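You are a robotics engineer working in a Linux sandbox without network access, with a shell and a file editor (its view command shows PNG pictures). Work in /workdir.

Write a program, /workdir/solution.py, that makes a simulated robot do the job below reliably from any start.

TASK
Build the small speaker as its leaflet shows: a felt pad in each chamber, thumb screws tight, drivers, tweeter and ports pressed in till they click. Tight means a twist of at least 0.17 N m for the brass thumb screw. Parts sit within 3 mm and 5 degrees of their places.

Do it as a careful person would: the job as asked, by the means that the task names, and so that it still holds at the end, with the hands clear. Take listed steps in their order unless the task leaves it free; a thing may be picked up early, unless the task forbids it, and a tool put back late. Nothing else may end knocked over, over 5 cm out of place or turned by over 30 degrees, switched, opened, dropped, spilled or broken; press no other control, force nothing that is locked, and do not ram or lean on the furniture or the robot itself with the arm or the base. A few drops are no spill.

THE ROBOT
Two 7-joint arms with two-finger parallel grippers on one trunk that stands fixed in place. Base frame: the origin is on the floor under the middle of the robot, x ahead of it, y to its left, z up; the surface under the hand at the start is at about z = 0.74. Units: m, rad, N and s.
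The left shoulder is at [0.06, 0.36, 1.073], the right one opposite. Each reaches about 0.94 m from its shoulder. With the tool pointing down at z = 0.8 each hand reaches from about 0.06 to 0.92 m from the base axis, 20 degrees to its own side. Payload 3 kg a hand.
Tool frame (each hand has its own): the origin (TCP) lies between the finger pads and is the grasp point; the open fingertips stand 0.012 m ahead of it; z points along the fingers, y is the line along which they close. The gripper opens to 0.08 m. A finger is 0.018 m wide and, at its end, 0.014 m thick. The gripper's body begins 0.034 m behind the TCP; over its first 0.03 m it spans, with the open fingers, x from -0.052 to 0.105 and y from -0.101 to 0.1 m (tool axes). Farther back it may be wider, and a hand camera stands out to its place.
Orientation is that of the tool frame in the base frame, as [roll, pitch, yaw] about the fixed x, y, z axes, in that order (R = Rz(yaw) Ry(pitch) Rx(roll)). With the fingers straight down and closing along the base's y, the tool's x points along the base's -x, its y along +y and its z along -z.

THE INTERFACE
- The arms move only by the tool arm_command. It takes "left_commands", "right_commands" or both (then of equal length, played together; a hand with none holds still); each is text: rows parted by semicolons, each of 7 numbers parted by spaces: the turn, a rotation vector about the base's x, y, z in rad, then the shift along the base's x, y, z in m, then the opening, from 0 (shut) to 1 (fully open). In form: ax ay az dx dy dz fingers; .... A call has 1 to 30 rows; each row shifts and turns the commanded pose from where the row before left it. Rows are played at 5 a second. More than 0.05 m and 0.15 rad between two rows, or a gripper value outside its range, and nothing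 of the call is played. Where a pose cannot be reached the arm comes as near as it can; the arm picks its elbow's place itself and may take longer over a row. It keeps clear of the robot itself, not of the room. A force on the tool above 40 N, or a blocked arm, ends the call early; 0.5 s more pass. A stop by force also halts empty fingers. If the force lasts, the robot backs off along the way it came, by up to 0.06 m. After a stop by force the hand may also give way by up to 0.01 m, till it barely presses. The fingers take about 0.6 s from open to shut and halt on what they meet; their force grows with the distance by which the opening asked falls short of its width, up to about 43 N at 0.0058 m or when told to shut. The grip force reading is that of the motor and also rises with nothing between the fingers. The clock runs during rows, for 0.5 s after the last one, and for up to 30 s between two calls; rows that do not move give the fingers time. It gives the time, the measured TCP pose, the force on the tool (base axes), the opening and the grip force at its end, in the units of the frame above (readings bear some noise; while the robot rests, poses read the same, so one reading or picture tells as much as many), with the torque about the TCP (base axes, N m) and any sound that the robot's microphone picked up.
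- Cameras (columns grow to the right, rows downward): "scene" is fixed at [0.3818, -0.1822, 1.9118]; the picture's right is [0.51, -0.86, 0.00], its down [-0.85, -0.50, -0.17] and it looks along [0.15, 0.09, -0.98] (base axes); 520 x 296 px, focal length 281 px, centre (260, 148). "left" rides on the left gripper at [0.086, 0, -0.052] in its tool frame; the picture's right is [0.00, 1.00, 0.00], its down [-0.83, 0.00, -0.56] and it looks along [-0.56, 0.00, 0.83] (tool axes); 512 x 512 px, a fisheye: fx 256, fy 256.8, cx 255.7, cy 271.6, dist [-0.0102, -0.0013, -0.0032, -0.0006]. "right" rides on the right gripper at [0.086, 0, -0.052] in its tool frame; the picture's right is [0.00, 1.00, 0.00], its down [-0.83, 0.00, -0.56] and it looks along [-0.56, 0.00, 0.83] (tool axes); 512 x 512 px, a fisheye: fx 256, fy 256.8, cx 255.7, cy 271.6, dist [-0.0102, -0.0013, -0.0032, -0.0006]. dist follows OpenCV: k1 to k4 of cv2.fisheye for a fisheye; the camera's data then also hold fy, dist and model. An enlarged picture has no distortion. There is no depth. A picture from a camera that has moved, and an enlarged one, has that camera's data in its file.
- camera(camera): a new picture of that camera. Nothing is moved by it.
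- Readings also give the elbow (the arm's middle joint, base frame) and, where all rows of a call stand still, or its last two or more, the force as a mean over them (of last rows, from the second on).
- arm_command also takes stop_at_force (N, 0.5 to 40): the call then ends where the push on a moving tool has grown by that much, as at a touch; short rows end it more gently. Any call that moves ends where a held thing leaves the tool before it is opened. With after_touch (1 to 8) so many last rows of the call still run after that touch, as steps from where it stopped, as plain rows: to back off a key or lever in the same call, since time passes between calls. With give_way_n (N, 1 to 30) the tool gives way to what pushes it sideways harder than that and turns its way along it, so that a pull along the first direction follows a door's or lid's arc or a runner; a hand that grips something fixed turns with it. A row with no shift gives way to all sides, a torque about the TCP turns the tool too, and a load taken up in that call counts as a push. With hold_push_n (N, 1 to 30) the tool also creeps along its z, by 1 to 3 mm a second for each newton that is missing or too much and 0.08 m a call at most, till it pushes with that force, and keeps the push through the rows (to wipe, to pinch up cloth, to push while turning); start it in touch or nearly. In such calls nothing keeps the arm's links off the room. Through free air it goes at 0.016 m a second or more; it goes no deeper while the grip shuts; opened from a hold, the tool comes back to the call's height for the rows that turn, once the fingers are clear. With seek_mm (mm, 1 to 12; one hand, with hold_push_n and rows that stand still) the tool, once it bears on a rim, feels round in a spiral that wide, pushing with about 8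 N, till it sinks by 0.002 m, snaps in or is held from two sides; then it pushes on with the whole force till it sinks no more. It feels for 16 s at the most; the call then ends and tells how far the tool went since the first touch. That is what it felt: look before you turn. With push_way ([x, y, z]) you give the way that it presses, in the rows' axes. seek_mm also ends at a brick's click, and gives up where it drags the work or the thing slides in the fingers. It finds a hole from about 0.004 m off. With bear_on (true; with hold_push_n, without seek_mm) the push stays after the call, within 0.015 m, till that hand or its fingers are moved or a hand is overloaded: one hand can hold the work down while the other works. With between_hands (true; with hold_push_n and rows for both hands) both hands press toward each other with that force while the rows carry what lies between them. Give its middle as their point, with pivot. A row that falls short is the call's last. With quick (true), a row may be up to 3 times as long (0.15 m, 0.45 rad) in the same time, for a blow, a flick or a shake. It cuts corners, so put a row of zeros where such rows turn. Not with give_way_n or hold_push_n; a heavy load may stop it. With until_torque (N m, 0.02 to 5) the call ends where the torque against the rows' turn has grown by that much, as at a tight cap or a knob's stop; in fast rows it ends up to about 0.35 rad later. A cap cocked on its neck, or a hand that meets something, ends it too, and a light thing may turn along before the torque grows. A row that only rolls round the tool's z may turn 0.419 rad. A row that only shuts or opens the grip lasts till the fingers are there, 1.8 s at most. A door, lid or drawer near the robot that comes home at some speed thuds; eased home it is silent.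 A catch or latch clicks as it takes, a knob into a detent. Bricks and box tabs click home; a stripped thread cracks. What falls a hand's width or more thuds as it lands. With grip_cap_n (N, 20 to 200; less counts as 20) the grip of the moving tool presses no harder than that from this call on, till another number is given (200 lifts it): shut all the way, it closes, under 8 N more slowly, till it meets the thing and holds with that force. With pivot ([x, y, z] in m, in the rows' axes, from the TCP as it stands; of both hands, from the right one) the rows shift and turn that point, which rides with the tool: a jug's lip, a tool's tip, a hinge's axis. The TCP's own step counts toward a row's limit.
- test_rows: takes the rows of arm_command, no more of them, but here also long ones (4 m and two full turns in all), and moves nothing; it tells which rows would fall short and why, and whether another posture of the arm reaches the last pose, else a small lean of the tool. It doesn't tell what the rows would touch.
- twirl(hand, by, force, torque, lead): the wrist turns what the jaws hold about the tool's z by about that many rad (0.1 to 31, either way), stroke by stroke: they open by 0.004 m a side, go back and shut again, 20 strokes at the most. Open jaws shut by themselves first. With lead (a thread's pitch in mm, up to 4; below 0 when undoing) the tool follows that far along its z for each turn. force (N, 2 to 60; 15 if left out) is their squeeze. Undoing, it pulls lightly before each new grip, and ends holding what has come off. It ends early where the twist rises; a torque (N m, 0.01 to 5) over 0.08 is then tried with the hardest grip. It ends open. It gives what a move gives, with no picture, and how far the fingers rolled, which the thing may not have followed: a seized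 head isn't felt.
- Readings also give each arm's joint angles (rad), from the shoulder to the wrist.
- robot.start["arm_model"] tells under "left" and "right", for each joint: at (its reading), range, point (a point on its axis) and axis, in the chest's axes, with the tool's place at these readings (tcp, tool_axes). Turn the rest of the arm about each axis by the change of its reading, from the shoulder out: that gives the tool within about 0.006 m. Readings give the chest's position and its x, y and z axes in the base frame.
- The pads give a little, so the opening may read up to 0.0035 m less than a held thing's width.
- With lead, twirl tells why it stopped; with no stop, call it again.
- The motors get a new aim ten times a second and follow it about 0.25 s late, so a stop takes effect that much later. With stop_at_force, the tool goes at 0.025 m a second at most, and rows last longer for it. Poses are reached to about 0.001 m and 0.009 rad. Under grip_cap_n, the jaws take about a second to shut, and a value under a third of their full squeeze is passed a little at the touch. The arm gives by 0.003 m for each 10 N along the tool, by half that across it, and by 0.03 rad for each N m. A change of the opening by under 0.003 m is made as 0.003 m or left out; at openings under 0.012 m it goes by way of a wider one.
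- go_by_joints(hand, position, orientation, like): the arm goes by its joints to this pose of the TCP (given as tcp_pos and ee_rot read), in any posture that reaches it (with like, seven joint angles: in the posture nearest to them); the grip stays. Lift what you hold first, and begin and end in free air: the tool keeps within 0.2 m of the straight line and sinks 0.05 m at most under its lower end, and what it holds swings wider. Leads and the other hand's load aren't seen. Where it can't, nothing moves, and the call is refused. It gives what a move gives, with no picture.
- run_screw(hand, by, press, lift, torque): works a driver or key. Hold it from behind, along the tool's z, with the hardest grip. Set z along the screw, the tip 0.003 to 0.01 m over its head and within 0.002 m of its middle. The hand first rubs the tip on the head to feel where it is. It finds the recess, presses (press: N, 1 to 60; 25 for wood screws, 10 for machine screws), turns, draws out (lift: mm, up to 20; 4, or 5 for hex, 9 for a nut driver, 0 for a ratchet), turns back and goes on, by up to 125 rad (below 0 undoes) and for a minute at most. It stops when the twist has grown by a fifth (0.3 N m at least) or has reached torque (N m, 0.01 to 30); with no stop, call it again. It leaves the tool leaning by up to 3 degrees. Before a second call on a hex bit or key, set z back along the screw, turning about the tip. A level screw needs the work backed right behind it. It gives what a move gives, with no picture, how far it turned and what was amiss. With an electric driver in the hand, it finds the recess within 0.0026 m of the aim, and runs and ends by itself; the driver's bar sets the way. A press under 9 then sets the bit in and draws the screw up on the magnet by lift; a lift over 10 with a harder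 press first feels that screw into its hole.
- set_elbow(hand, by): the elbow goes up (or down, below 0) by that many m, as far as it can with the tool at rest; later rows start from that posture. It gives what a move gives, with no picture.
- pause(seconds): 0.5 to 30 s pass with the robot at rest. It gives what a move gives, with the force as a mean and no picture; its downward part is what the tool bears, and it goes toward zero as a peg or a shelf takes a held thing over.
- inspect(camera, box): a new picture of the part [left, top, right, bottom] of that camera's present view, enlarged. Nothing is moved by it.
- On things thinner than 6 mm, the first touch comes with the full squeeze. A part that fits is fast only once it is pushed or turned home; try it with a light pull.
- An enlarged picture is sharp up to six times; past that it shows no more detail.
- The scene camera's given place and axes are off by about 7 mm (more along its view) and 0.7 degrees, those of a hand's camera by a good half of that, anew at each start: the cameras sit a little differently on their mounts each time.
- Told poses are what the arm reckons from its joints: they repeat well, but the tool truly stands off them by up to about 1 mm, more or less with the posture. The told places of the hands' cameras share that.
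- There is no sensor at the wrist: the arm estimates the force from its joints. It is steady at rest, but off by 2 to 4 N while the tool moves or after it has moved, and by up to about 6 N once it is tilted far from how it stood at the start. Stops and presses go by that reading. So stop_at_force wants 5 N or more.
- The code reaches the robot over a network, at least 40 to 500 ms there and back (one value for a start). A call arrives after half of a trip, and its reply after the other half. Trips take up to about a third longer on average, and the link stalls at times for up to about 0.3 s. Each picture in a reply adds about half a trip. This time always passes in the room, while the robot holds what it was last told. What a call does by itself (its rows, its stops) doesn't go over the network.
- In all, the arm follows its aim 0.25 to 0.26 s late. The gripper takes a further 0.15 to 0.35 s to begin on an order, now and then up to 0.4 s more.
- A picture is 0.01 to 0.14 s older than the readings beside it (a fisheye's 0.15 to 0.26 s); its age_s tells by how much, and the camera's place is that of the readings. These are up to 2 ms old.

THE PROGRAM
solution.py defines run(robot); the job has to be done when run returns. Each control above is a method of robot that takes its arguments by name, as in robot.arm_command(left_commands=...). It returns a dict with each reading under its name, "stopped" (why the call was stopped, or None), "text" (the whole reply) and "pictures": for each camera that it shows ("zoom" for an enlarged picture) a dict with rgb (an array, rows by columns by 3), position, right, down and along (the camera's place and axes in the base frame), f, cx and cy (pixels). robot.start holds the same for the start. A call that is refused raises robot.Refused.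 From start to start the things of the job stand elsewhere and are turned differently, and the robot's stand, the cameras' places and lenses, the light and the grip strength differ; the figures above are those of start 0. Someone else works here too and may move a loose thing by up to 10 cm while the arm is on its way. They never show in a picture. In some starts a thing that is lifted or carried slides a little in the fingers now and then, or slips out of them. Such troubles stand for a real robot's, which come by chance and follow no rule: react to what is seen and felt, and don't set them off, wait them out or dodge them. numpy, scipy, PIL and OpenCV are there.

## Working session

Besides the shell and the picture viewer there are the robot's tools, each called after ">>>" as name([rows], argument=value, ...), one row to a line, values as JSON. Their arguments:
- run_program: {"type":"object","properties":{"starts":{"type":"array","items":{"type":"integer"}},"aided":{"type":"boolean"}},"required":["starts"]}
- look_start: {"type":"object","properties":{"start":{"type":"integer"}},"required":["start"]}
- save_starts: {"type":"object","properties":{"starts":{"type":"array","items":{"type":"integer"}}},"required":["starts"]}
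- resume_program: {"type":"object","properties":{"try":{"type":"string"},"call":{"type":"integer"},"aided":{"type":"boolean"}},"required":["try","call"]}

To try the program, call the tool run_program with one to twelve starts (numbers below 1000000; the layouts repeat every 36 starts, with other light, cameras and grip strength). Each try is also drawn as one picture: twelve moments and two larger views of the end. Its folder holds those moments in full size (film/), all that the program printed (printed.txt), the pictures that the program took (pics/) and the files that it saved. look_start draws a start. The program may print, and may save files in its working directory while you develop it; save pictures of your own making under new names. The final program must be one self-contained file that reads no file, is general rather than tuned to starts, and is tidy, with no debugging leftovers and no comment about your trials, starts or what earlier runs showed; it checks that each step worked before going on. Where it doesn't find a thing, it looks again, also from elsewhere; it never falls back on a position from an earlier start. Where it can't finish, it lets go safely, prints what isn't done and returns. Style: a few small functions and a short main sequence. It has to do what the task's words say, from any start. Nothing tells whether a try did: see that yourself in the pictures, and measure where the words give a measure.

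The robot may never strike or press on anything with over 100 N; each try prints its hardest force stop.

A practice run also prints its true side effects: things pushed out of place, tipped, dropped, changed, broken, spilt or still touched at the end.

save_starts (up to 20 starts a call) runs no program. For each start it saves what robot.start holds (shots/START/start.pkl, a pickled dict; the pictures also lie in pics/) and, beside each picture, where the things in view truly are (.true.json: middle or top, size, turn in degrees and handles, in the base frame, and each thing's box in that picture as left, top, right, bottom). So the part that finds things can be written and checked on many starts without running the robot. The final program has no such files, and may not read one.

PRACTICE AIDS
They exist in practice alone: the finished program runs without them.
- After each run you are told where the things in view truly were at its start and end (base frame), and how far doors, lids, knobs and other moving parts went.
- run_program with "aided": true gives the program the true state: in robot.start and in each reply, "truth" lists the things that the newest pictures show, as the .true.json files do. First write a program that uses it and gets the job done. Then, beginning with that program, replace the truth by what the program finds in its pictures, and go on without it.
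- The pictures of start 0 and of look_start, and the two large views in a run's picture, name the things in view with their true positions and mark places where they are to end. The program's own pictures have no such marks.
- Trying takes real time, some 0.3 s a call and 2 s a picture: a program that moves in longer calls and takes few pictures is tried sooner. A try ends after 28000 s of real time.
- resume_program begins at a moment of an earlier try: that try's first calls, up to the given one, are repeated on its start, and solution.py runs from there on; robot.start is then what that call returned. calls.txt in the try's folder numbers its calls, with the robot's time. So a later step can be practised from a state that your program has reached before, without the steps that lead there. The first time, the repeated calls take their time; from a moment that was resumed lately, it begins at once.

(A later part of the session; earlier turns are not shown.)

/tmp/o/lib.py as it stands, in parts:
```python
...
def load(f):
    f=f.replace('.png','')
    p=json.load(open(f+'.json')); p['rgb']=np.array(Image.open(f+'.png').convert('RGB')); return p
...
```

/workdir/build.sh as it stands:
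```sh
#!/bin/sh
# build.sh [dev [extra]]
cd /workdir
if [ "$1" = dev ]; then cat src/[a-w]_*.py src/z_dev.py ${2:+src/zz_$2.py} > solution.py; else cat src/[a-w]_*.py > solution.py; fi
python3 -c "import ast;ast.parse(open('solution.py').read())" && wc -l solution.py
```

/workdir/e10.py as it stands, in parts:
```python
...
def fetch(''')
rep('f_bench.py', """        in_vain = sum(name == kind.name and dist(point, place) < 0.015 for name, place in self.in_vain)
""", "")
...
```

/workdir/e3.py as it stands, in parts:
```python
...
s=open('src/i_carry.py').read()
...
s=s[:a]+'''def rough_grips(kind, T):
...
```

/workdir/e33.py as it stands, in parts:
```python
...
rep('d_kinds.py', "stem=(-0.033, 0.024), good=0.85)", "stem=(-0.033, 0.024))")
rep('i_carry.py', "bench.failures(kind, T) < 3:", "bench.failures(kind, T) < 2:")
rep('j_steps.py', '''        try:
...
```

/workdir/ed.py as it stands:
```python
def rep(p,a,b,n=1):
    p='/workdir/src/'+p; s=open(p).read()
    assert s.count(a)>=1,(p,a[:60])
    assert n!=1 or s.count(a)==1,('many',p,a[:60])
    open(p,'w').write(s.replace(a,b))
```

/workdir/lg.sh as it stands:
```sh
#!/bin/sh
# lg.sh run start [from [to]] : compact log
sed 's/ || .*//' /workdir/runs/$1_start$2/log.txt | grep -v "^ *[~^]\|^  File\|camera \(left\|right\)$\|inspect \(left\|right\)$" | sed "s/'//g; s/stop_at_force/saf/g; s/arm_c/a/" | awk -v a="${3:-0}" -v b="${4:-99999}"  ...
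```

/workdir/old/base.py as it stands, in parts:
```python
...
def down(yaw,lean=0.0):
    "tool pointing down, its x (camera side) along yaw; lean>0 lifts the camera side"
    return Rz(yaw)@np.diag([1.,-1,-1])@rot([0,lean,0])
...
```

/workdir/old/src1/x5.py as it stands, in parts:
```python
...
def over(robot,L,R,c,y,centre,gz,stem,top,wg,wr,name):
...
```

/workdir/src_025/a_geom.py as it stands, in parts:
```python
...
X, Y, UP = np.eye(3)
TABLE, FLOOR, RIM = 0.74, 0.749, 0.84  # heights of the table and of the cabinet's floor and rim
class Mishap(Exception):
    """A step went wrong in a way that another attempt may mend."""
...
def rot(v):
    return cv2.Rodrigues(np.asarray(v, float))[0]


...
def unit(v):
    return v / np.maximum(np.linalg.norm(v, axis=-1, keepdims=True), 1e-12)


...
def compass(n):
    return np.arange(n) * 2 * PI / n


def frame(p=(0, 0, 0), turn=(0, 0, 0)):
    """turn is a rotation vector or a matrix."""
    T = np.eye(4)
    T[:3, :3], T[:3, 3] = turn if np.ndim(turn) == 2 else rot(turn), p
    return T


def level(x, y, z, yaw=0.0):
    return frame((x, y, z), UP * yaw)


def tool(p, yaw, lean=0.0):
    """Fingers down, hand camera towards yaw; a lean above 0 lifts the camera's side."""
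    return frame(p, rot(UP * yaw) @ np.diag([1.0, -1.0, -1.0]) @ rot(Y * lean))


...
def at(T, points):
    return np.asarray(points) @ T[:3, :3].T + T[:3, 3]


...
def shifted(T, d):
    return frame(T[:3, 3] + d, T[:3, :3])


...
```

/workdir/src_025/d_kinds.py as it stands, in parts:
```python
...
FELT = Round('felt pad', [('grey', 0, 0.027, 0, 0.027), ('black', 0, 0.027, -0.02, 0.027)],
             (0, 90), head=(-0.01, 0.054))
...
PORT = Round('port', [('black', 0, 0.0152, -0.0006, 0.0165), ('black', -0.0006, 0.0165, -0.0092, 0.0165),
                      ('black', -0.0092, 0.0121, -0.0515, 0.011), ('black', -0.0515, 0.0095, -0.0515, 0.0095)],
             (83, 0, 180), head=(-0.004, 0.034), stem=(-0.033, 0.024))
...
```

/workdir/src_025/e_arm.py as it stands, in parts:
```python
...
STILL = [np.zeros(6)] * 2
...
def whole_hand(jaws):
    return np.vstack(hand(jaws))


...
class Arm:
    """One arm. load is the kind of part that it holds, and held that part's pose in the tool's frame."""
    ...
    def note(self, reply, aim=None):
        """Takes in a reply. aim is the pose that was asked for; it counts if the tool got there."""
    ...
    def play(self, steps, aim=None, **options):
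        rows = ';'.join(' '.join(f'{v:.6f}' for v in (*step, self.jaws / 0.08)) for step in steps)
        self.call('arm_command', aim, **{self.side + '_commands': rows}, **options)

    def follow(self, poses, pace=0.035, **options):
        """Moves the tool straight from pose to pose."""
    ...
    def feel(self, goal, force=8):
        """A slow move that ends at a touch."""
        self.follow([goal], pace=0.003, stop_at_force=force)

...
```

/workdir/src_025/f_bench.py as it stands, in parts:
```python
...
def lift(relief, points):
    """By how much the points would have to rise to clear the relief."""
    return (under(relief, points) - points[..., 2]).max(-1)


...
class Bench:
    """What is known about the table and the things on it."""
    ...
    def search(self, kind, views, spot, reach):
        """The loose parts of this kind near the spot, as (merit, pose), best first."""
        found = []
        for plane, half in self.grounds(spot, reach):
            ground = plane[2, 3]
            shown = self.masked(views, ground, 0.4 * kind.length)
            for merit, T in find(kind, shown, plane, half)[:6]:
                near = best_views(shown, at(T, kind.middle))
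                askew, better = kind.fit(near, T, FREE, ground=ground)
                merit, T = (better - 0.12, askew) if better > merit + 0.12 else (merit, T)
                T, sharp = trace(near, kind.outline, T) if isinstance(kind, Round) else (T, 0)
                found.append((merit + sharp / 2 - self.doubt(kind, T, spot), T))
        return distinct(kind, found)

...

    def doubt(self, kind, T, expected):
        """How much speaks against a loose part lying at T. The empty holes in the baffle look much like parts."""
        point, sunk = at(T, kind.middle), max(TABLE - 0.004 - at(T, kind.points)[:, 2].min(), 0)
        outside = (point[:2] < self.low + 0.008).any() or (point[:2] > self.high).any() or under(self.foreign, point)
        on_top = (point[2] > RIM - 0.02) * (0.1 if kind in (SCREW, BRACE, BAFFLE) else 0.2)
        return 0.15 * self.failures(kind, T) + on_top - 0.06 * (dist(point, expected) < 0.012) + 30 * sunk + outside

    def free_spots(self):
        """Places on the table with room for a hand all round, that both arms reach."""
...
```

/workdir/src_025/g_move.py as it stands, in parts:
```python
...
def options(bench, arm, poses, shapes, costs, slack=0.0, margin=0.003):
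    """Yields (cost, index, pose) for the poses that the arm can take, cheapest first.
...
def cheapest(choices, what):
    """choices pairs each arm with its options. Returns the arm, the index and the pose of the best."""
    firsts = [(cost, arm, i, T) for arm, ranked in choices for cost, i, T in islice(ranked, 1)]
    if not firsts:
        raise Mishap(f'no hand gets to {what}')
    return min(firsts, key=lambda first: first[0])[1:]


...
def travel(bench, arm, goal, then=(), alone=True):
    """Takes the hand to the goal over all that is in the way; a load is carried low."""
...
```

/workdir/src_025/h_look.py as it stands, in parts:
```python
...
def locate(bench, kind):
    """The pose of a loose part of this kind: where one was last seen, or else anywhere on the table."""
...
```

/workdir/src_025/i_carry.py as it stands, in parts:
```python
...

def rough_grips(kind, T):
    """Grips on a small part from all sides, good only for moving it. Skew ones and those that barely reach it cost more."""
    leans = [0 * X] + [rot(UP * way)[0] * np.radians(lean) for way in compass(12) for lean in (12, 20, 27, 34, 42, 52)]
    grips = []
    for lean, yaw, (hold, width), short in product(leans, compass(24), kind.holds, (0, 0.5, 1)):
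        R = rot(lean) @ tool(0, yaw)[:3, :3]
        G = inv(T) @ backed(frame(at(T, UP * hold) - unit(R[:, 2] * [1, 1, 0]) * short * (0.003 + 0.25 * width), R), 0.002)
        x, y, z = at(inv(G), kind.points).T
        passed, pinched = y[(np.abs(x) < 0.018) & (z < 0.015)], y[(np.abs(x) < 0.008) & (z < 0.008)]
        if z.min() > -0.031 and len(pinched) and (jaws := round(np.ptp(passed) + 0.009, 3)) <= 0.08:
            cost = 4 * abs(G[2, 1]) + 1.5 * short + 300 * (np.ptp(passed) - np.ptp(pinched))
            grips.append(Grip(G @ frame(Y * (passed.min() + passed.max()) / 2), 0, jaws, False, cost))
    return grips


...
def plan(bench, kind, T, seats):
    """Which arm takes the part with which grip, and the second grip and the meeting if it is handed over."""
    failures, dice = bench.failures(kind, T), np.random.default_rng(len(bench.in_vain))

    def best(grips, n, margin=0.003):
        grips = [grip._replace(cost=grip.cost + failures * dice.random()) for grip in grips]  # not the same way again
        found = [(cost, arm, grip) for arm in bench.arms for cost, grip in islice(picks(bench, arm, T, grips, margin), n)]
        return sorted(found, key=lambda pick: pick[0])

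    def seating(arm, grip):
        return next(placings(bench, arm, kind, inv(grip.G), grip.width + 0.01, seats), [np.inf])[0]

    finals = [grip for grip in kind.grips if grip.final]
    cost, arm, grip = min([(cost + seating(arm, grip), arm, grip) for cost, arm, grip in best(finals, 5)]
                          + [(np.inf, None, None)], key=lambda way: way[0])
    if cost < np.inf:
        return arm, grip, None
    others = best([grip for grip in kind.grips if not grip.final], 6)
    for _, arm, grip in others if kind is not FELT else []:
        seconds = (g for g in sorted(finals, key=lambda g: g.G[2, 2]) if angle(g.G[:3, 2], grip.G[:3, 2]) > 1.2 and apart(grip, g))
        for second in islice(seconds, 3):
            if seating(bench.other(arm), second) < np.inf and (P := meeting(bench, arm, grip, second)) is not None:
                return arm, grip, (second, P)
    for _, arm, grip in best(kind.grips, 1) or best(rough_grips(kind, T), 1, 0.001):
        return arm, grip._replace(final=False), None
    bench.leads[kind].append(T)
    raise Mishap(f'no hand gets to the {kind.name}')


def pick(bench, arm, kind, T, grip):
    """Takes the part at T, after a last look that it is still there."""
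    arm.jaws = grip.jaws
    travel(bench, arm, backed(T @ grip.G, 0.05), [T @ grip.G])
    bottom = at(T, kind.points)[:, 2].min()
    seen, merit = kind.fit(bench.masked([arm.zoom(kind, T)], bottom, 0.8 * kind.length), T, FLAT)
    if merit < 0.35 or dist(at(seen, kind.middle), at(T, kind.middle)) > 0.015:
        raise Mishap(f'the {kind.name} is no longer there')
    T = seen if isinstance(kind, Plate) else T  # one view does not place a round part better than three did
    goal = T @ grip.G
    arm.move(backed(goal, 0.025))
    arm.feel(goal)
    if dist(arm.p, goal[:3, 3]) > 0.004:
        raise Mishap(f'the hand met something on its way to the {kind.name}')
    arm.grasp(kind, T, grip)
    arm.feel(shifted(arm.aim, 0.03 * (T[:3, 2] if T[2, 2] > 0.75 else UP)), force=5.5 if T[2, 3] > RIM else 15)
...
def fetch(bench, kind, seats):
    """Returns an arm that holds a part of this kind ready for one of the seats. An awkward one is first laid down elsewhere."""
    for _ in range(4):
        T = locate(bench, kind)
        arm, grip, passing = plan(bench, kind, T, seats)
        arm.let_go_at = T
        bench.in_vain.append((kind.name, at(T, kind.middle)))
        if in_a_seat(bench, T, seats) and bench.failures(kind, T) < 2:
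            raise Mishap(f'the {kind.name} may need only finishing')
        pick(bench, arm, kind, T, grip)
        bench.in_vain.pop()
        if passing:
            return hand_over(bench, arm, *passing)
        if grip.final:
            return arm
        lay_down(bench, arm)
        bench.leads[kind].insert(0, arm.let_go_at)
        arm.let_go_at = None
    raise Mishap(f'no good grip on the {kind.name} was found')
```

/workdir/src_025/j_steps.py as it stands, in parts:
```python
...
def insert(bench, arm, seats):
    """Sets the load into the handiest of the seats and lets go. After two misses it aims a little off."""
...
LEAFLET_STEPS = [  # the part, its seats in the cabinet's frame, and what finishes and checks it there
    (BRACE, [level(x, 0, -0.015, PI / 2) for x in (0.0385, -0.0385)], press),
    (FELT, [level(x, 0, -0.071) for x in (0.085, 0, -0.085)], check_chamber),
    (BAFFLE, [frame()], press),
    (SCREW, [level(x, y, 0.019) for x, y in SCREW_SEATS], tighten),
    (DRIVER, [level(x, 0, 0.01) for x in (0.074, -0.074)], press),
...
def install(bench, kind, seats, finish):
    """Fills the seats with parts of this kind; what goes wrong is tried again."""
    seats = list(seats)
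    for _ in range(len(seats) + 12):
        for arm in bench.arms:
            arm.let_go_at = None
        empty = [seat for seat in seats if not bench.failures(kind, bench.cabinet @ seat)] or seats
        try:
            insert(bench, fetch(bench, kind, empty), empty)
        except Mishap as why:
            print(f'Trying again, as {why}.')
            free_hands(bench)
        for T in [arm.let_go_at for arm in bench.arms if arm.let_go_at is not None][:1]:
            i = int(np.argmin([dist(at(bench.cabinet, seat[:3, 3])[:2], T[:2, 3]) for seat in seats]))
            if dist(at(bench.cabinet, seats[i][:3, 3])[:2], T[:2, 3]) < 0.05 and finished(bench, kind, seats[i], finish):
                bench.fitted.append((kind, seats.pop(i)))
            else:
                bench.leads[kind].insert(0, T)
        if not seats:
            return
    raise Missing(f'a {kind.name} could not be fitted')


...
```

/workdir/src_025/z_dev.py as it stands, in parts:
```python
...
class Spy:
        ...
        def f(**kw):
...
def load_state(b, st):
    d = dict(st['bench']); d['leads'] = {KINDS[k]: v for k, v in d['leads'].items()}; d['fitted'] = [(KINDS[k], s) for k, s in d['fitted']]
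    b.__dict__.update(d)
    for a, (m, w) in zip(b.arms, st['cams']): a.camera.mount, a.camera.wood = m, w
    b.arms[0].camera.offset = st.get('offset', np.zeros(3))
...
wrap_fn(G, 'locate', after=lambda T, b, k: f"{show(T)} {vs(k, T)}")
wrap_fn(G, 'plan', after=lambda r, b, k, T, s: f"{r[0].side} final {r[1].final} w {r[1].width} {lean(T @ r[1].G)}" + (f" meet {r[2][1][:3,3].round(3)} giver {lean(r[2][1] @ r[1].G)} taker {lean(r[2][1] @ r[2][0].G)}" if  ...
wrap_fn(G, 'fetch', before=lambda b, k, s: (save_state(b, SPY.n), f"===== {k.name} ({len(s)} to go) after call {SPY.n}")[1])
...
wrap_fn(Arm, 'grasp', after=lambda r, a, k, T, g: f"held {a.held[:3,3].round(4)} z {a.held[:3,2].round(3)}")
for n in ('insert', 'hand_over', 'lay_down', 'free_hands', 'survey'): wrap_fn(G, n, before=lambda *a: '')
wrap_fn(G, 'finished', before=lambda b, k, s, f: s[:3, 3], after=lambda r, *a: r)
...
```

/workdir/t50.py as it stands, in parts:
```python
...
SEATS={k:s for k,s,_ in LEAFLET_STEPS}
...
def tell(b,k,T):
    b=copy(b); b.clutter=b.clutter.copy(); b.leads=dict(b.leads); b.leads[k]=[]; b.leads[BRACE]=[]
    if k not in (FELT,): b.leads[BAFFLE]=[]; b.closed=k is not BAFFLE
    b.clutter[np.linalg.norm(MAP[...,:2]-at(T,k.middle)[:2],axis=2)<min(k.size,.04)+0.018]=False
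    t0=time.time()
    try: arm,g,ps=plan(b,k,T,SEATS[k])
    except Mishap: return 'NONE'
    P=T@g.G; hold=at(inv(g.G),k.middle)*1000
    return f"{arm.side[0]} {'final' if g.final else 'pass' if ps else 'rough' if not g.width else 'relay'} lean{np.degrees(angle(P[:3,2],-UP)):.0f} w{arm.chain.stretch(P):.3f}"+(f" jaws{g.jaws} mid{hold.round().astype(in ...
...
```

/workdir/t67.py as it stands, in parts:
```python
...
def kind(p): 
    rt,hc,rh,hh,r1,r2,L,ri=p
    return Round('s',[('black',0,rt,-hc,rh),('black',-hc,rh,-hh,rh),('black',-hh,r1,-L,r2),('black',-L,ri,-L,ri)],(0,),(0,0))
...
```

```bash
cd /workdir; python3 - <<'E'
from ed import rep
rep('i_carry.py','''def rough_grips(kind, T):
    """Grips on a small part from all sides, good only for moving it. Skew ones and those that barely reach it cost more."""
    leans = [0 * X] + [rot(UP * way)[0] * np.radians(lean) for way in compass(12) for lean in (12, 20, 27, 34, 42, 52)]
    grips = []
    for lean, yaw, (hold, width), short in product(leans, compass(24), kind.holds, (0, 0.5, 1)):
        R = rot(lean) @ tool(0, yaw)[:3, :3]
''','''def slants():
    """Orientations of a tool that points more or less down."""
    leans = [0 * X] + [rot(UP * way)[0] * np.radians(lean) for way in compass(12) for lean in (12, 20, 27, 34, 42, 52)]
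    return [rot(lean) @ tool(0, yaw)[:3, :3] for lean in leans for yaw in compass(24)]


def rough_grips(kind, T):
    """Grips on a small part from all sides, good only for moving it. Skew ones and those that barely reach it cost more."""
    grips = []
    for R, (hold, width), short in product(slants(), kind.holds, (0, 0.5)):
''')
rep('i_carry.py','''    """Which arm takes the part with which grip, and the second grip and the meeting if it is handed over."""''',
'''    """Which arm takes the part with which grip, and the second grip and the meeting if it is handed over; or None."""''')
rep('i_carry.py','''        return arm, grip._replace(final=False), None
    bench.leads[kind].append(T)
    raise Mishap(f'no hand gets to the {kind.name}')
''','''        return arm, grip._replace(final=False), None
    return None


def drag(bench, kind, T):
    """Draws a part that no hand can grip towards a free place, with the shut fingertips pressed on its top."""
    points, tips = at(T, kind.points), whole_hand(0.0)
    top, relief = points[points[:, 2] > points[:, 2].max() - 0.002].mean(0), bench.relief(0)
    ways = [0.07 * unit((spot - top) * [1, 1, 0]) for spot in bench.free_spots()[::5]]
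    way = min(ways, key=lambda way: round(lift(relief, points + np.linspace(0, way, 8)[1:, None]).max(), 2))
    poses = [frame(top + short * way, R) for R in slants() for short in (0, 0.15)]
    poses = [shifted(T, top * UP - at(T, tips[tips[:, 2] > 0.011]).min(0) * UP - 0.012 * T[:3, 2] * [1, 1, 0]) for T in poses]
    shapes = [np.r_[tips, tips + way @ T[:3, :3]] for T in poses]
    arm, _, goal = cheapest([(arm, options(bench, arm, poses, shapes, cycle((0, 0.5)))) for arm in bench.arms], f'the {kind.name}')
    arm.jaws = 0
    travel(bench, arm, shifted(goal, UP * 0.02), [goal])
    arm.feel(shifted(goal, -UP * 0.006), force=6)
    pressed = shifted(arm.aim, -UP * 0.002)
    arm.follow([pressed, shifted(pressed, way), shifted(pressed, way + UP * 0.04)], pace=0.004)
''')
rep('i_carry.py','''        arm, grip, passing = plan(bench, kind, T, seats)
        arm.let_go_at = T
''','''        if not (way := plan(bench, kind, T, seats)):
            bench.leads[kind].append(T)
            drag(bench, kind, T)
            continue
        arm, grip, passing = way
        arm.let_go_at = T
''')
rep('z_dev.py','''after=lambda r, b, k, T, s: f"{r[0].side} final''','''after=lambda r, b, k, T, s: "NONE" if r is None else f"{r[0].side} final''')
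rep('z_dev.py',"'free_hands', 'survey')","'free_hands', 'survey', 'drag')")
rep('../t50.py','''    try: arm,g,ps=plan(b,k,T,SEATS[k])
    except Mishap: return 'NONE'
''','''    if not (w:=plan(b,k,T,SEATS[k])): return 'NONE'
    arm,g,ps=w
''')
E
cat > src/zz_drag.py <<'E'
def dev_run(robot):
    st = pickle.load(open('/workdir/runs/025_start46/state_138.pkl', 'rb'))
    now = robot.start; robot.start = st['start']
    bench = Bench([Arm(robot, 'left'), Arm(robot, 'right')])
    load_state(bench, st)
    for a in bench.arms: a.note(robot.pause(seconds=0.5)); a.jaws = float(a.opening)
    install(bench, FELT, LEAFLET_STEPS[1][1][2:], check_chamber)
E
./build.sh dev drag; python3 t50.py 0 1 3 4 6 7 8 9 10 11 12 15
```

```text
1800 solution.py
0 pad r0.871 yaw17: l final lean30 w0.712 | baffle r0.814 yaw-87: r final lean5 w0.704 | tweeter r0.839 yaw17: r final lean20 w0.698 | tube r0.600 yaw-165: r relay lean43 w0.570
1 pad r0.793 yaw-62: l final lean10 w0.682 | pad r0.811 yaw-42: l final lean10 w0.702 | baffle r0.848 yaw-88: l final lean15 w0.708 | tube r0.819 yaw-70: r pass lean7 w0.711
3 screw r0.487 yaw-68: r rough lean0 w0.410 jaws0.042 mid[-7, 2, 3] 6s | screw r0.762 yaw-167: r rough lean12 w0.645 jaws0.042 mid[-2, 1, 5] 2s | tube r0.815 yaw3: r rough lean12 w0.709 jaws0.032 mid[-20, 1, 7] 2s
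4 pad r0.836 yaw-74: l final lean20 w0.712 | screw r0.682 yaw-27: r rough lean0 w0.612 jaws0.033 mid[9, 5, 3] 4s | tube r0.761 yaw81: r rough lean12 w0.636 jaws0.043 mid[-20, -3, 9] 2s
6 pad r0.809 yaw-161: l final lean20 w0.711 | screw r0.665 yaw156: r rough lean12 w0.628 jaws0.043 mid[-4, -2, 6] 5s | tube r0.798 yaw-2: r pass lean22 w0.709
7 pad r0.834 yaw-61: l final lean20 w0.713 | tube r0.519 yaw-174: r relay lean33 w0.397
8 screw r0.823 yaw-31: r pass lean15 w0.713 | screw r0.568 yaw40: r rough lean12 w0.465 jaws0.042 mid[-5, -3, 8] 5s | tube r0.746 yaw-12: r rough lean0 w0.674 jaws0.042 mid[22, -1, 6] 3s
9 pad r0.853 yaw45: l final lean40 w0.682 | baffle r0.797 yaw-92: l final lean0 w0.705 | screw r0.831 yaw-58: r pass lean15 w0.704 | screw r0.806 yaw77: r relay lean30 w0.668 | driver r0.835 yaw-21: r final lean20 w0.691
10 pad r0.859 yaw-53: NONE | screw r0.799 yaw-126: r pass lean15 w0.671
11 tube r0.868 yaw6: NONE
12 screw r0.429 yaw107: l relay lean30 w0.513 | tweeter r0.796 yaw155: r final lean10 w0.683 | tube r0.888 yaw105: NONE
15 screw r0.820 yaw50: r pass lean15 w0.716 | screw r0.540 yaw42: r rough lean0 w0.465 jaws0.035 mid[-9, -4, 3] 6s
```

>>> resume_program(try="025_start46", call=138)

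```text
start 46: the program ran to its end; ended at 560 s after 70 calls; force stops 0; side effects: none; picture: runs/026_start46/film.png
truly, at the start (base frame, m): small speaker cabinet middle [0.442, 0.009, 0.79], turned -169.0 degrees; window brace middle [0.466, 0.223, 0.787], turned -93.0 degrees; window brace middle [0.518, 0.22, 0.787], turned -93.0 degrees; felt pad middle [0.766, 0.122, 0.75], turned 12.0 degrees; felt pad middle [0.909, 0.222, 0.75], turned -53.0 degrees; felt pad middle [0.771, 0.21, 0.75], turned -151.0 degrees; small baffle middle [0.741, -0.083, 0.768], turned -86.0 degrees; brass thumb screw middle [0.856, -0.413, 0.751], turned -126.0 degrees; brass thumb screw middle [0.532, -0.448, 0.751], turned 77.0 degrees; brass thumb screw middle [0.591, -0.151, 0.751], turned 17.0 degrees; brass thumb screw middle [0.578, -0.462, 0.751], turned 2.0 degrees; cone driver middle [0.615, -0.363, 0.762], turned 143.0 degrees; cone driver middle [0.425, -0.353, 0.762], turned -145.0 degrees; dome tweeter middle [0.566, -0.227, 0.753], turned 16.0 degrees; port tube middle [0.665, -0.518, 0.755], turned -36.0 degrees; port tube middle [0.795, -0.464, 0.755], turned -32.0 degrees
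truly, at the end (base frame, m): small speaker cabinet middle [0.442, 0.009, 0.79], turned -169.0 degrees; window brace middle [0.405, 0.001, 0.787], turned -79.0 degrees; window brace middle [0.479, 0.016, 0.787], turned -79.0 degrees; felt pad middle [0.442, 0.012, 0.759], turned 15.0 degrees; felt pad middle [0.363, -0.003, 0.759], turned 97.0 degrees; felt pad middle [0.526, 0.027, 0.759], turned -171.0 degrees; small baffle middle [0.741, -0.083, 0.768], turned -86.0 degrees; brass thumb screw middle [0.856, -0.413, 0.751], turned -126.0 degrees; brass thumb screw middle [0.532, -0.448, 0.751], turned 77.0 degrees; brass thumb screw middle [0.591, -0.151, 0.751], turned 17.0 degrees; brass thumb screw middle [0.578, -0.462, 0.751], turned 2.0 degrees; cone driver middle [0.615, -0.363, 0.762], turned 143.0 degrees; cone driver middle [0.425, -0.353, 0.762], turned -145.0 degrees; dome tweeter middle [0.566, -0.227, 0.753], turned 16.0 degrees; port tube middle [0.665, -0.518, 0.755], turned -36.0 degrees; port tube middle [0.795, -0.464, 0.755], turned -32.0 degrees
```

```bash
cd /workdir; W=200 ./lg.sh 026 46 | head -70; ls runs/026_start46/pics | head -30; grep -n "fetch ===== port" -A6 runs/025_start47/log.txt | grep "locate\|plan" | cut -c1-200;  grep "^< plan\|^< locate" runs/025_start47/log.txt | tail -8 | cut -c1-200
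```

```text
  #1 pause t375.2  {seconds: 0.5} 
  #2 pause t376.3  {seconds: 0.5} 
> fetch ===== felt pad (1 to go) after call 2
  #3 a16 t380.4 L p[0.8163,0.2216,0.9382] F[-0.1,0.4,0.8] w0.0637 q7 0.274  
  #5 a19 t385.5 L p[0.8363,0.2928,0.9383] F[0.9,1.4,1.3] w0.0637 q7 0.169  
  #7 a6 t387.9 L p[0.8363,0.2325,0.9377] F[0.2,1.2,0.9] w0.0637 q7 0.241  
< search 1s felt pad 1.21 [0.91  0.221 0.76 ] t0 | 0.93 [0.908 0.222 0.767] t90
< locate 2s [0.9099 0.2215 0.76  ] yaw 0.0 tilt 0 
< plan 1s NONE
> drag 
  #9 a15 t395.2 L p[0.9051,0.2249,0.7958] F[-0.9,2.9,0.1] w0.0 q7 -0.618  
  #10 a10 t397.5 L p[0.9052,0.2249,0.7757] F[-0.3,2.9,1.0] w0.0 q7 -0.63 {saf: 6} [stopped in row 9 (left hand): TOUCH]
  #11 a30 t404.1 L p[0.835,0.2303,0.8099] F[-0.4,3.4,-0.1] w0.0 q7 -0.538  
  #12 a2 t405.1 L p[0.8352,0.2302,0.8138] F[0.6,3.0,0.8] w0.0 q7 -0.536  
  #13 a30 t412.2 L p[0.4608,0.3549,1.1673] F[-0.2,1.0,0.7] w0.0 q7 -0.494  
  #14 a13 t415.4 L p[0.3194,0.4024,1.3019] F[0.8,1.3,0.5] w0.0 q7 -0.433  
  #15 a18 t419.6 R p[0.407,-0.3106,0.9387] F[-2.0,0.4,0.6] w0.0799 q7 0.051  
  #17 a8 t422.6 R p[0.5175,-0.2404,0.9392] F[-2.6,-0.2,-0.2] w0.0799 q7 0.255  
  #19 a9 t425.7 R p[0.5175,-0.3811,0.9391] F[-2.1,1.7,-0.6] w0.0799 q7 -0.052  
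< search 2s felt pad 0.32 [ 0.383 -0.352  0.767] t90 | 0.12 [ 0.448 -0.311  0.767] t90 | -0.08 [ 0.425 -0.352  0.767] t90 | -0.23 [ 0.434 -0.352  0.767] t90
  #21 a15 t431.9 R p[0.7338,-0.158,0.9388] F[-1.4,-1.0,-0.4] w0.0799 q7 0.382  
  #23 a7 t434.6 R p[0.8038,-0.0886,0.9389] F[-2.0,0.3,-0.5] w0.0799 q7 0.41  
  #25 a16 t439.1 R p[0.8032,-0.2284,0.9383] F[-1.2,0.6,-1.3] w0.0799 q7 0.251  
< search 3s felt pad 1.03 [ 0.747 -0.162  0.761] t157 | 0.53 [ 0.741 -0.008  0.764] t123 | 0.24 [ 0.75  -0.083  0.756] t110 | 0.02 [0.741 0.029 0.762] t91
< locate 7s [ 0.7473 -0.1617  0.761 ] yaw 28.1 tilt 157 
< plan 1s NONE
> drag 
  #27 a8 t448.8 R p[0.7458,-0.1773,0.822] F[-1.2,0.9,0.1] w0.0 q7 0.367  
  #28 a10 t451.4 R p[0.746,-0.1775,0.7959] F[-0.8,0.8,0.0] w0.0 q7 0.37 {saf: 6} 
  #29 a30 t458.0 R p[0.6758,-0.183,0.8301] F[-1.9,0.2,-2.2] w0.0 q7 0.414  
  #30 a2 t459.0 R p[0.6756,-0.183,0.833] F[-1.9,1.0,0.1] w0.0 q7 0.412  
  #31 a30 t465.9 R p[0.3304,-0.3944,1.2858] F[-1.6,1.4,-0.9] w0.0 q7 -0.133  
  #32 a3 t467.1 R p[0.3183,-0.4019,1.3013] F[-1.3,2.6,-1.1] w0.0 q7 -0.148  
  #33 a22 t472.3 L p[0.8158,0.224,0.9387] F[0.8,1.5,1.7] w0.0 q7 0.389  
  #35 a19 t477.4 L p[0.8354,0.2945,0.939] F[0.2,1.5,2.6] w0.0 q7 0.278  
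  #37 a6 t479.9 L p[0.8355,0.2344,0.9385] F[1.0,1.1,0.4] w0.0 q7 0.337  
< search 1s felt pad 1.21 [0.902 0.223 0.76 ] t0 | 0.93 [0.9   0.223 0.767] t90
< locate 2s [0.9017 0.2228 0.76  ] yaw 0.0 tilt 0 
< plan 1s left final False w 0 lean 20 cam 150
  #39 a12 t486.0 L p[0.879,0.239,0.8026] F[-1.1,1.8,0.5] w0.0631 q7 -0.169  
  fit pick felt pad merit 0.95 moved [ 2.2 -0.8  0. ] turned [0. 0. 0.] 
  #41 a2 t487.5 L p[0.8859,0.2343,0.7795] F[-0.1,2.3,-0.1] w0.0631 q7 -0.199  
  #42 a10 t490.1 L p[0.8937,0.2297,0.7561] F[-0.8,2.5,0.4] w0.0631 q7 -0.246 {saf: 8} 
  #43 a2 t492.3 L p[0.8936,0.2298,0.7564] F[-1.2,3.0,1.0] w0.0377 q7 -0.246  
< grasp 0s held [-0.0114 -0.0006  0.0003] z [-0.342 -0.001 -0.94 ]
  #44 a12 t495.3 L p[0.8943,0.2303,0.786] F[-0.7,1.6,0.0] w0.0377 q7 -0.225 {saf: 15} 
> lay_down 
  #45 a25 t501.3 L p[0.6399,0.2231,0.778] F[-0.2,0.5,1.9] w0.0377 q7 -1.758  
  #46 a9 t503.8 L p[0.6397,0.2229,0.7564] F[0.8,0.4,1.8] w0.0377 q7 -1.761 {saf: 6} [stopped in row 9 (left hand): TOUCH]
  #47 a2 t505.2 L p[0.6397,0.2229,0.7564] F[0.8,0.4,1.6] w0.0799 q7 -1.761  
  #48 a27 t511.5 L p[0.617,0.2166,0.9378] F[0.1,1.0,-1.2] w0.0799 q7 0.501  
  #50 a8 t514.4 L p[0.7271,0.2866,0.9377] F[0.3,1.0,0.6] w0.0799 q7 0.386  
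  #52 a9 t517.4 L p[0.7271,0.1466,0.9374] F[0.3,0.4,0.0] w0.0799 q7 0.588  
< search 0s felt pad 1.28 [0.636 0.217 0.76 ] t0
< locate 2s [0.636  0.2169 0.76  ] yaw 0.0 tilt 0 
< plan 1s left final True w 0.054 lean 0 cam 180
  #54 a12 t522.8 L p[0.6363,0.2188,0.8058] F[-0.1,1.3,-0.3] w0.0741 q7 0.663  
  fit pick felt pad merit 0.78 moved [1.5 1.1 0. ] turned [0. 0. 0.] 
  #56 a2 t524.3 L p[0.6356,0.2189,0.7806] F[0.7,1.2,0.2] w0.0741 q7 0.684  
  #57 a10 t526.9 L p[0.636,0.2186,0.7554] F[0.6,1.2,1.1] w0.0741 q7 0.703 {saf: 8} 
  #58 a2 t528.8 L p[0.6361,0.2189,0.7569] F[-0.4,1.1,4.0] w0.0375 q7 0.705  
< grasp 0s held [-0.0008 -0.0009 -0.0031] z [-0.002  0.    -1.   ]
  #59 a12 t531.8 L p[0.6362,0.2193,0.7856] F[0.3,-0.1,1.1] w0.0377 q7 0.684 {saf: 15} 
> insert 
  #60 a3 t533.6 L p[0.6361,0.219,0.8328] F[1.7,0.6,0.7] w0.0377 q7 0.634  
> go_by_joints left [-0.424  0.627  0.67   2.026 -0.606  0.691  0.634] -> [ 0.2517  0.4554 -0.0084  2.0581  0.0063  0.6282  0.239 ]
  #61 go_by t535.0 L p[0.6249,0.2186,0.8204] F[0.3,1.3,-0.2] w0.0377 q7 0.422  
  #62 go_by t536.3 L p[0.636,0.2168,0.8514] F[1.2,0.7,-0.1] w0.0377 q7 0.243  
  #63 a21 t541.2 L p[0.3627,-0.0071,0.876] F[0.2,1.0,0.7] w0.0377 q7 -0.923  
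< sight 0s True [0.4424 0.0085 0.8403] yaw 11.6 tilt 0 
168_left.json
168_left.png
172_left.json
172_left.png
174_left.json
174_left.png
176_left.json
176_left.png
186_right.json
186_right.png
188_right.json
188_right.png
190_right.json
190_right.png
192_right.json
192_right.png
194_right.json
194_right.png
196_right.json
196_right.png
205_left.json
205_left.png
208_left.json
208_left.png
210_left.json
210_left.png
212_zoom.json
212_zoom.png
222_left.json
222_left.png
< locate 30s [ 0.5931 -0.4377  0.7665] yaw 0.0 tilt 0 [err [1.1 0.3 0.2] true tilt 0 yaw -121.0]
< plan 1s right final True w 0.046 lean 0 cam 165
< locate 19s [ 0.8091 -0.3203  0.7575] yaw 94.7 tilt 83 [err [ 1.5  1.  -0.6] true tilt 83 yaw -47.0]
< plan 1s right final False w 0.024 lean 10 cam -49 meet [ 0.52  -0.18   0.864] giver lean 38 cam -90 taker lean 38 cam 90
< locate 4s [ 0.9031 -0.2426  0.7575] yaw -92.9 tilt 83 [err [ 1.   1.1 -0.6] true tilt 83 yaw 6.0]
< plan 1s right final False w 0.034 lean 53 cam 61
< locate 4s [ 0.5609 -0.1378  0.7575] yaw -50.3 tilt 83 [err [ 0.9  0.7 -0.6] true tilt 83 yaw 24.0]
< plan 1s right final False w 0.024 lean 25 cam 85 meet [ 0.52  -0.18   0.873] giver lean 40 cam -90 taker lean 40 cam 90
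```

```bash
cd /workdir; python3 - <<'E'
from ed import rep
rep('i_carry.py','''    pressed = shifted(arm.aim, -UP * 0.002)
    arm.follow([pressed, shifted(pressed, way), shifted(pressed, way + UP * 0.04)], pace=0.004)
''','''    arm.play(STILL * 3, hold_push_n=8, push_way=[0, 0, -1])
    arm.follow([shifted(arm.aim, way)], pace=0.003, hold_push_n=8, push_way=[0, 0, -1])
    arm.follow([shifted(arm.aim, UP * 0.04)])
''')
rep('i_carry.py','''            bench.leads[kind].append(T)
            drag''','''            bench.leads[kind].insert(0, T)
            drag''')
rep('f_bench.py','self.doubt(kind, T, spot), T))','self.doubt(kind, T, spot, ground if ground < RIM - 0.02 else TABLE), T))')
rep('f_bench.py','def doubt(self, kind, T, expected):','def doubt(self, kind, T, expected, floor):')
rep('f_bench.py','max(TABLE - 0.004 - at(T, kind.points)[:, 2].min(), 0)','max(floor - 0.004 - at(T, kind.points)[:, 2].min(), 0)')
E
cat > src/zz_drag.py <<'E'
def dev_run(robot):
    st = pickle.load(open('/workdir/runs/025_start46/state_138.pkl', 'rb'))
    now = robot.start; robot.start = st['start']
    bench = Bench([Arm(robot, 'left'), Arm(robot, 'right')])
    load_state(bench, st)
    for a in bench.arms: a.note(robot.pause(seconds=0.5)); a.jaws = float(a.opening)
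    for _ in range(2):
        T = locate(bench, FELT); bench.leads[FELT].insert(0, T); drag(bench, FELT, T)
E
./build.sh dev drag
```

```text
1802 solution.py
```

>>> resume_program(try="025_start46", call=138)

```text
start 46: the program ran to its end; ended at 434 s after 24 calls; force stops 0; side effects: none; picture: runs/027_start46/film.png
truly, at the start (base frame, m): small speaker cabinet middle [0.442, 0.009, 0.79], turned -169.0 degrees; window brace middle [0.466, 0.223, 0.787], turned -93.0 degrees; window brace middle [0.518, 0.22, 0.787], turned -93.0 degrees; felt pad middle [0.766, 0.122, 0.75], turned 12.0 degrees; felt pad middle [0.909, 0.222, 0.75], turned -53.0 degrees; felt pad middle [0.771, 0.21, 0.75], turned -151.0 degrees; small baffle middle [0.741, -0.083, 0.768], turned -86.0 degrees; brass thumb screw middle [0.856, -0.413, 0.751], turned -126.0 degrees; brass thumb screw middle [0.532, -0.448, 0.751], turned 77.0 degrees; brass thumb screw middle [0.591, -0.151, 0.751], turned 17.0 degrees; brass thumb screw middle [0.578, -0.462, 0.751], turned 2.0 degrees; cone driver middle [0.615, -0.363, 0.762], turned 143.0 degrees; cone driver middle [0.425, -0.353, 0.762], turned -145.0 degrees; dome tweeter middle [0.566, -0.227, 0.753], turned 16.0 degrees; port tube middle [0.665, -0.518, 0.755], turned -36.0 degrees; port tube middle [0.795, -0.464, 0.755], turned -32.0 degrees
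truly, at the end (base frame, m): small speaker cabinet middle [0.442, 0.009, 0.79], turned -169.0 degrees; window brace middle [0.405, 0.001, 0.787], turned -79.0 degrees; window brace middle [0.479, 0.016, 0.787], turned -79.0 degrees; felt pad middle [0.442, 0.012, 0.759], turned 15.0 degrees; felt pad middle [0.821, 0.227, 0.75], turned -53.0 degrees; felt pad middle [0.526, 0.027, 0.759], turned -171.0 degrees; small baffle middle [0.741, -0.083, 0.768], turned -86.0 degrees; brass thumb screw middle [0.532, -0.448, 0.751], turned 77.0 degrees; brass thumb screw middle [0.591, -0.151, 0.751], turned 17.0 degrees; brass thumb screw middle [0.578, -0.462, 0.751], turned 2.0 degrees; cone driver middle [0.615, -0.363, 0.762], turned 143.0 degrees; cone driver middle [0.425, -0.353, 0.762], turned -145.0 degrees; dome tweeter middle [0.566, -0.227, 0.753], turned 16.0 degrees; port tube middle [0.665, -0.518, 0.755], turned -36.0 degrees; port tube middle [0.795, -0.464, 0.755], turned -32.0 degrees; nylon thumb nut middle [0.69, 0.395, 0.748], turned 90.0 degrees
```

```bash
cd /workdir; cut -c1-330 runs/027_start46/log.txt | grep -v camera | tail -n +6
```

```text
< search 1s felt pad 1.21 [0.91  0.221 0.76 ] t0 | 0.92 [0.907 0.222 0.767] t90
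< locate 2s [0.9099 0.2215 0.76  ] yaw 0.0 tilt 0 
> drag 
  #9 arm_c15 t394.4 L p[0.9056,0.2253,0.7962] F[-1.1,1.7,0.4] w0.0 q7 -0.62   || [-0.084, 1.293, 0.41, 0.922, -0.281, 0.548, -0.62] || rot[3.009, 0.457, 2.328] g22.2 M[-0.25, -0.12, -0.04]
  #10 arm_c10 t397.0 L p[0.9054,0.2254,0.7751] F[-1.1,3.0,1.6] w0.0 q7 -0.632 {'stop_at_force': 6} ['stopped in row 10 (left hand): TOUCH'] || [-0.07, 1.353, 0.405, 0.864, -0.278, 0.545, -0.632] || rot[3.009, 0.457, 2.328] g21.3 M[-0.38, 0.05, -0.16]
  #11 arm_c6 t398.8 L p[0.9056,0.2256,0.7726] F[-4.2,2.9,7.1] w0.0 q7 -0.637 {'hold_push_n': 8,'push_way': [0,0,-1]}  || [-0.068, 1.361, 0.407, 0.853, -0.276, 0.545, -0.637] || rot[3.011, 0.457, 2.328] g22.4 M[-0.39, 0.15, -0.24]
  #12 arm_c25 t404.4 L p[0.8365,0.23,0.7679] F[0.0,2.9,4.7] w0.0 q7 -0.543 {'hold_push_n': 8,'push_way': [0,0,-1]}  || [-0.155, 1.089, 0.368, 1.419, -0.314, 0.255, -0.543] || rot[3.004, 0.459, 2.326] g22.1 M[-0.19, -0.12, -0.24]
  #13 arm_c3 t405.6 L p[0.8356,0.2298,0.8044] F[0.3,2.4,-0.5] w0.0 q7 -0.539   || [-0.176, 1.009, 0.391, 1.468, -0.3, 0.295, -0.539] || rot[3.011, 0.457, 2.33] g22.0 M[-0.43, 0.01, -0.3]
  #14 arm_c15 t409.5 L p[0.8166,0.2232,0.9384] F[1.1,0.9,0.9] w0.0 q7 0.243   || [0.065, 0.873, 0.187, 1.096, -0.155, 1.182, 0.243] || rot[3.142, 0.003, 3.14] g22.1 M[-0.1, 0.14, -0.33]
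  #16 arm_c19 t414.5 L p[0.8377,0.294,0.939] F[1.7,0.7,1.8] w0.0 q7 0.131   || [0.002, 0.932, 0.15, 0.984, -0.127, 1.23, 0.131] || rot[-3.14, 0.003, 3.138] g22.0 M[-0.08, 0.37, -0.09]
  #18 arm_c6 t417.1 L p[0.8374,0.234,0.9384] F[0.7,1.5,1.5] w0.0 q7 0.204   || [0.082, 0.981, 0.152, 0.901, -0.133, 1.265, 0.204] || rot[3.142, 0.003, 3.14] g22.0 M[-0.28, 0.31, -0.25]
< search 1s felt pad 1.18 [0.88  0.224 0.76 ] t0
< locate 2s [0.8796 0.2237 0.76  ] yaw 0.0 tilt 0 
> drag 
  #20 arm_c13 t422.9 L p[0.8761,0.2257,0.7979] F[-0.7,2.3,-0.1] w0.0 q7 -0.073   || [0.075, 1.1, 0.113, 1.215, -0.415, 0.382, -0.073] || rot[2.885, 0.405, 2.562] g22.0 M[-0.19, -0.01, -0.2]
  #21 arm_c10 t425.5 L p[0.876,0.2258,0.7768] F[-0.7,2.6,1.7] w0.0 q7 -0.07 {'stop_at_force': 6} ['stopped in row 10 (left hand): TOUCH'] || [0.082, 1.15, 0.105, 1.18, -0.414, 0.367, -0.07] || rot[2.887, 0.405, 2.562] g22.0 M[-0.34, 0.07, -0.35]
  #22 arm_c6 t427.3 L p[0.8758,0.2256,0.7735] F[-3.6,3.5,7.6] w0.0 q7 -0.07 {'hold_push_n': 8,'push_way': [0,0,-1]}  || [0.082, 1.157, 0.105, 1.175, -0.414, 0.363, -0.07] || rot[2.887, 0.407, 2.562] g22.6 M[-0.47, 0.16, -0.36]
  #23 arm_c25 t432.9 L p[0.8088,0.2297,0.7743] F[2.9,3.3,10.2] w0.0 q7 0.059 {'hold_push_n': 8,'push_way': [0,0,-1]}  || [0.134, 0.949, 0.005, 1.58, -0.469, 0.148, 0.059] || rot[2.884, 0.413, 2.562] g22.5 M[-0.4, 0.12, -0.4]
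  #24 arm_c3 t434.2 L p[0.8062,0.2304,0.8079] F[-0.4,1.8,0.3] w0.0 q7 0.038   || [0.117, 0.866, 0.03, 1.63, -0.461, 0.194, 0.038] || rot[2.885, 0.405, 2.562] g22.2 M[-0.17, 0.03, -0.33]
```

```bash
cd /workdir; ls runs/022_start12/state* runs/022_start11/state* | tr '\n' ' '
cat > src/zz_drag.py <<'E'
def dev_run(robot):
    st = pickle.load(open('/workdir/runs/022_start12/state_' + min((f.split('_')[-1] for f in __import__('glob').glob('/workdir/runs/022_start12/state_[0-9]*')), key=lambda s: int(s[:-4])), 'rb'))
    now = robot.start; robot.start = st['start']
    bench = Bench([Arm(robot, 'left'), Arm(robot, 'right')])
    load_state(bench, st)
    for a in bench.arms: a.note(robot.pause(seconds=0.5)); a.jaws = float(a.opening)
    bench.leads[PORT] = [level(0.938, -0.225, 0.78)]
    for _ in range(2):
        T = locate(bench, PORT); bench.leads[PORT].insert(0, T); plan(bench, PORT, T, LEAFLET_STEPS[-1][1]); drag(bench, PORT, T)
    T = locate(bench, PORT); plan(bench, PORT, T, LEAFLET_STEPS[-1][1])
E
./build.sh dev drag
```

```text
runs/022_start11/state_106.pkl runs/022_start11/state_125.pkl runs/022_start11/state_145.pkl runs/022_start11/state_177.pkl runs/022_start11/state_197.pkl runs/022_start11/state_244.pkl runs/022_start11/state_286.pkl runs/022_start11/state_33.pkl runs/022_start11/state_339.pkl runs/022_start11/state_385.pkl runs/022_start11/state_415.pkl runs/022_start11/state_442.pkl runs/022_start11/state_472.pkl runs/022_start11/state_514.pkl runs/022_start11/state_60.pkl runs/022_start11/state_86.pkl runs/022_start12/state_118.pkl runs/022_start12/state_137.pkl runs/022_start12/state_157.pkl runs/022_start12/state_184.pkl runs/022_start12/state_238.pkl runs/022_start12/state_275.pkl runs/022_start12/state_325.pkl runs/022_start12/state_33.pkl runs/022_start12/state_378.pkl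 runs/022_start12/state_424.pkl runs/022_start12/state_468.pkl runs/022_start12/state_495.pkl runs/022_start12/state_522.pkl runs/022_start12/state_553.pkl runs/022_start12/state_582.pkl runs/022_start12/state_59.pkl runs/022_start12/state_609.pkl runs/022_start12/state_650.pkl runs/022_start12/state_732.pkl runs/022_start12/state_85.pkl runs/022_start12/state_95.pkl 1804 solution.py
```

>>> resume_program(try="022_start12", call=33)

```text
start 12: the program ran to its end; ended at 214 s after 32 calls; force stops 0; side effects: none; picture: runs/028_start12/film.png
truly, at the start (base frame, m): small speaker cabinet middle [0.589, 0.039, 0.79], turned -90.0 degrees; window brace middle [0.539, 0.319, 0.787], turned -89.0 degrees; window brace middle [0.591, 0.32, 0.787], turned -89.0 degrees; felt pad middle [0.39, 0.27, 0.75], turned -46.0 degrees; felt pad middle [0.781, 0.372, 0.75], turned -97.0 degrees; felt pad middle [0.677, 0.284, 0.75], turned 49.0 degrees; small baffle middle [0.749, -0.001, 0.768], turned -86.0 degrees; brass thumb screw middle [0.563, -0.246, 0.751], turned -53.0 degrees; brass thumb screw middle [0.548, -0.449, 0.751], turned -33.0 degrees; brass thumb screw middle [0.42, -0.126, 0.751], turned 107.0 degrees; brass thumb screw middle [0.42, -0.322, 0.751], turned 99.0 degrees; cone driver middle [0.447, -0.03, 0.762], turned 123.0 degrees; cone driver middle [0.327, -0.226, 0.762], turned 126.0 degrees; dome tweeter middle [0.856, -0.355, 0.753], turned 155.0 degrees; port tube middle [0.938, -0.225, 0.755], turned 105.0 degrees; port tube middle [0.472, -0.399, 0.755], turned -146.0 degrees
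truly, at the end (base frame, m): small speaker cabinet middle [0.589, 0.039, 0.79], turned -90.0 degrees; window brace middle [0.539, 0.319, 0.787], turned -89.0 degrees; window brace middle [0.591, 0.32, 0.787], turned -89.0 degrees; felt pad middle [0.39, 0.27, 0.75], turned -46.0 degrees; felt pad middle [0.781, 0.372, 0.75], turned -97.0 degrees; felt pad middle [0.677, 0.284, 0.75], turned 49.0 degrees; small baffle middle [0.749, -0.001, 0.768], turned -86.0 degrees; brass thumb screw middle [0.563, -0.246, 0.751], turned -53.0 degrees; brass thumb screw middle [0.42, -0.126, 0.751], turned 107.0 degrees; brass thumb screw middle [0.42, -0.322, 0.751], turned 99.0 degrees; cone driver middle [0.447, -0.03, 0.762], turned 123.0 degrees; cone driver middle [0.327, -0.226, 0.762], turned 126.0 degrees; dome tweeter middle [0.856, -0.355, 0.753], turned 155.0 degrees; port tube middle [0.848, -0.234, 0.755], turned 82.0 degrees; port tube middle [0.472, -0.399, 0.755], turned -146.0 degrees; fittings block middle [0.713, -0.261, 0.752], turned -88.0 degrees
```

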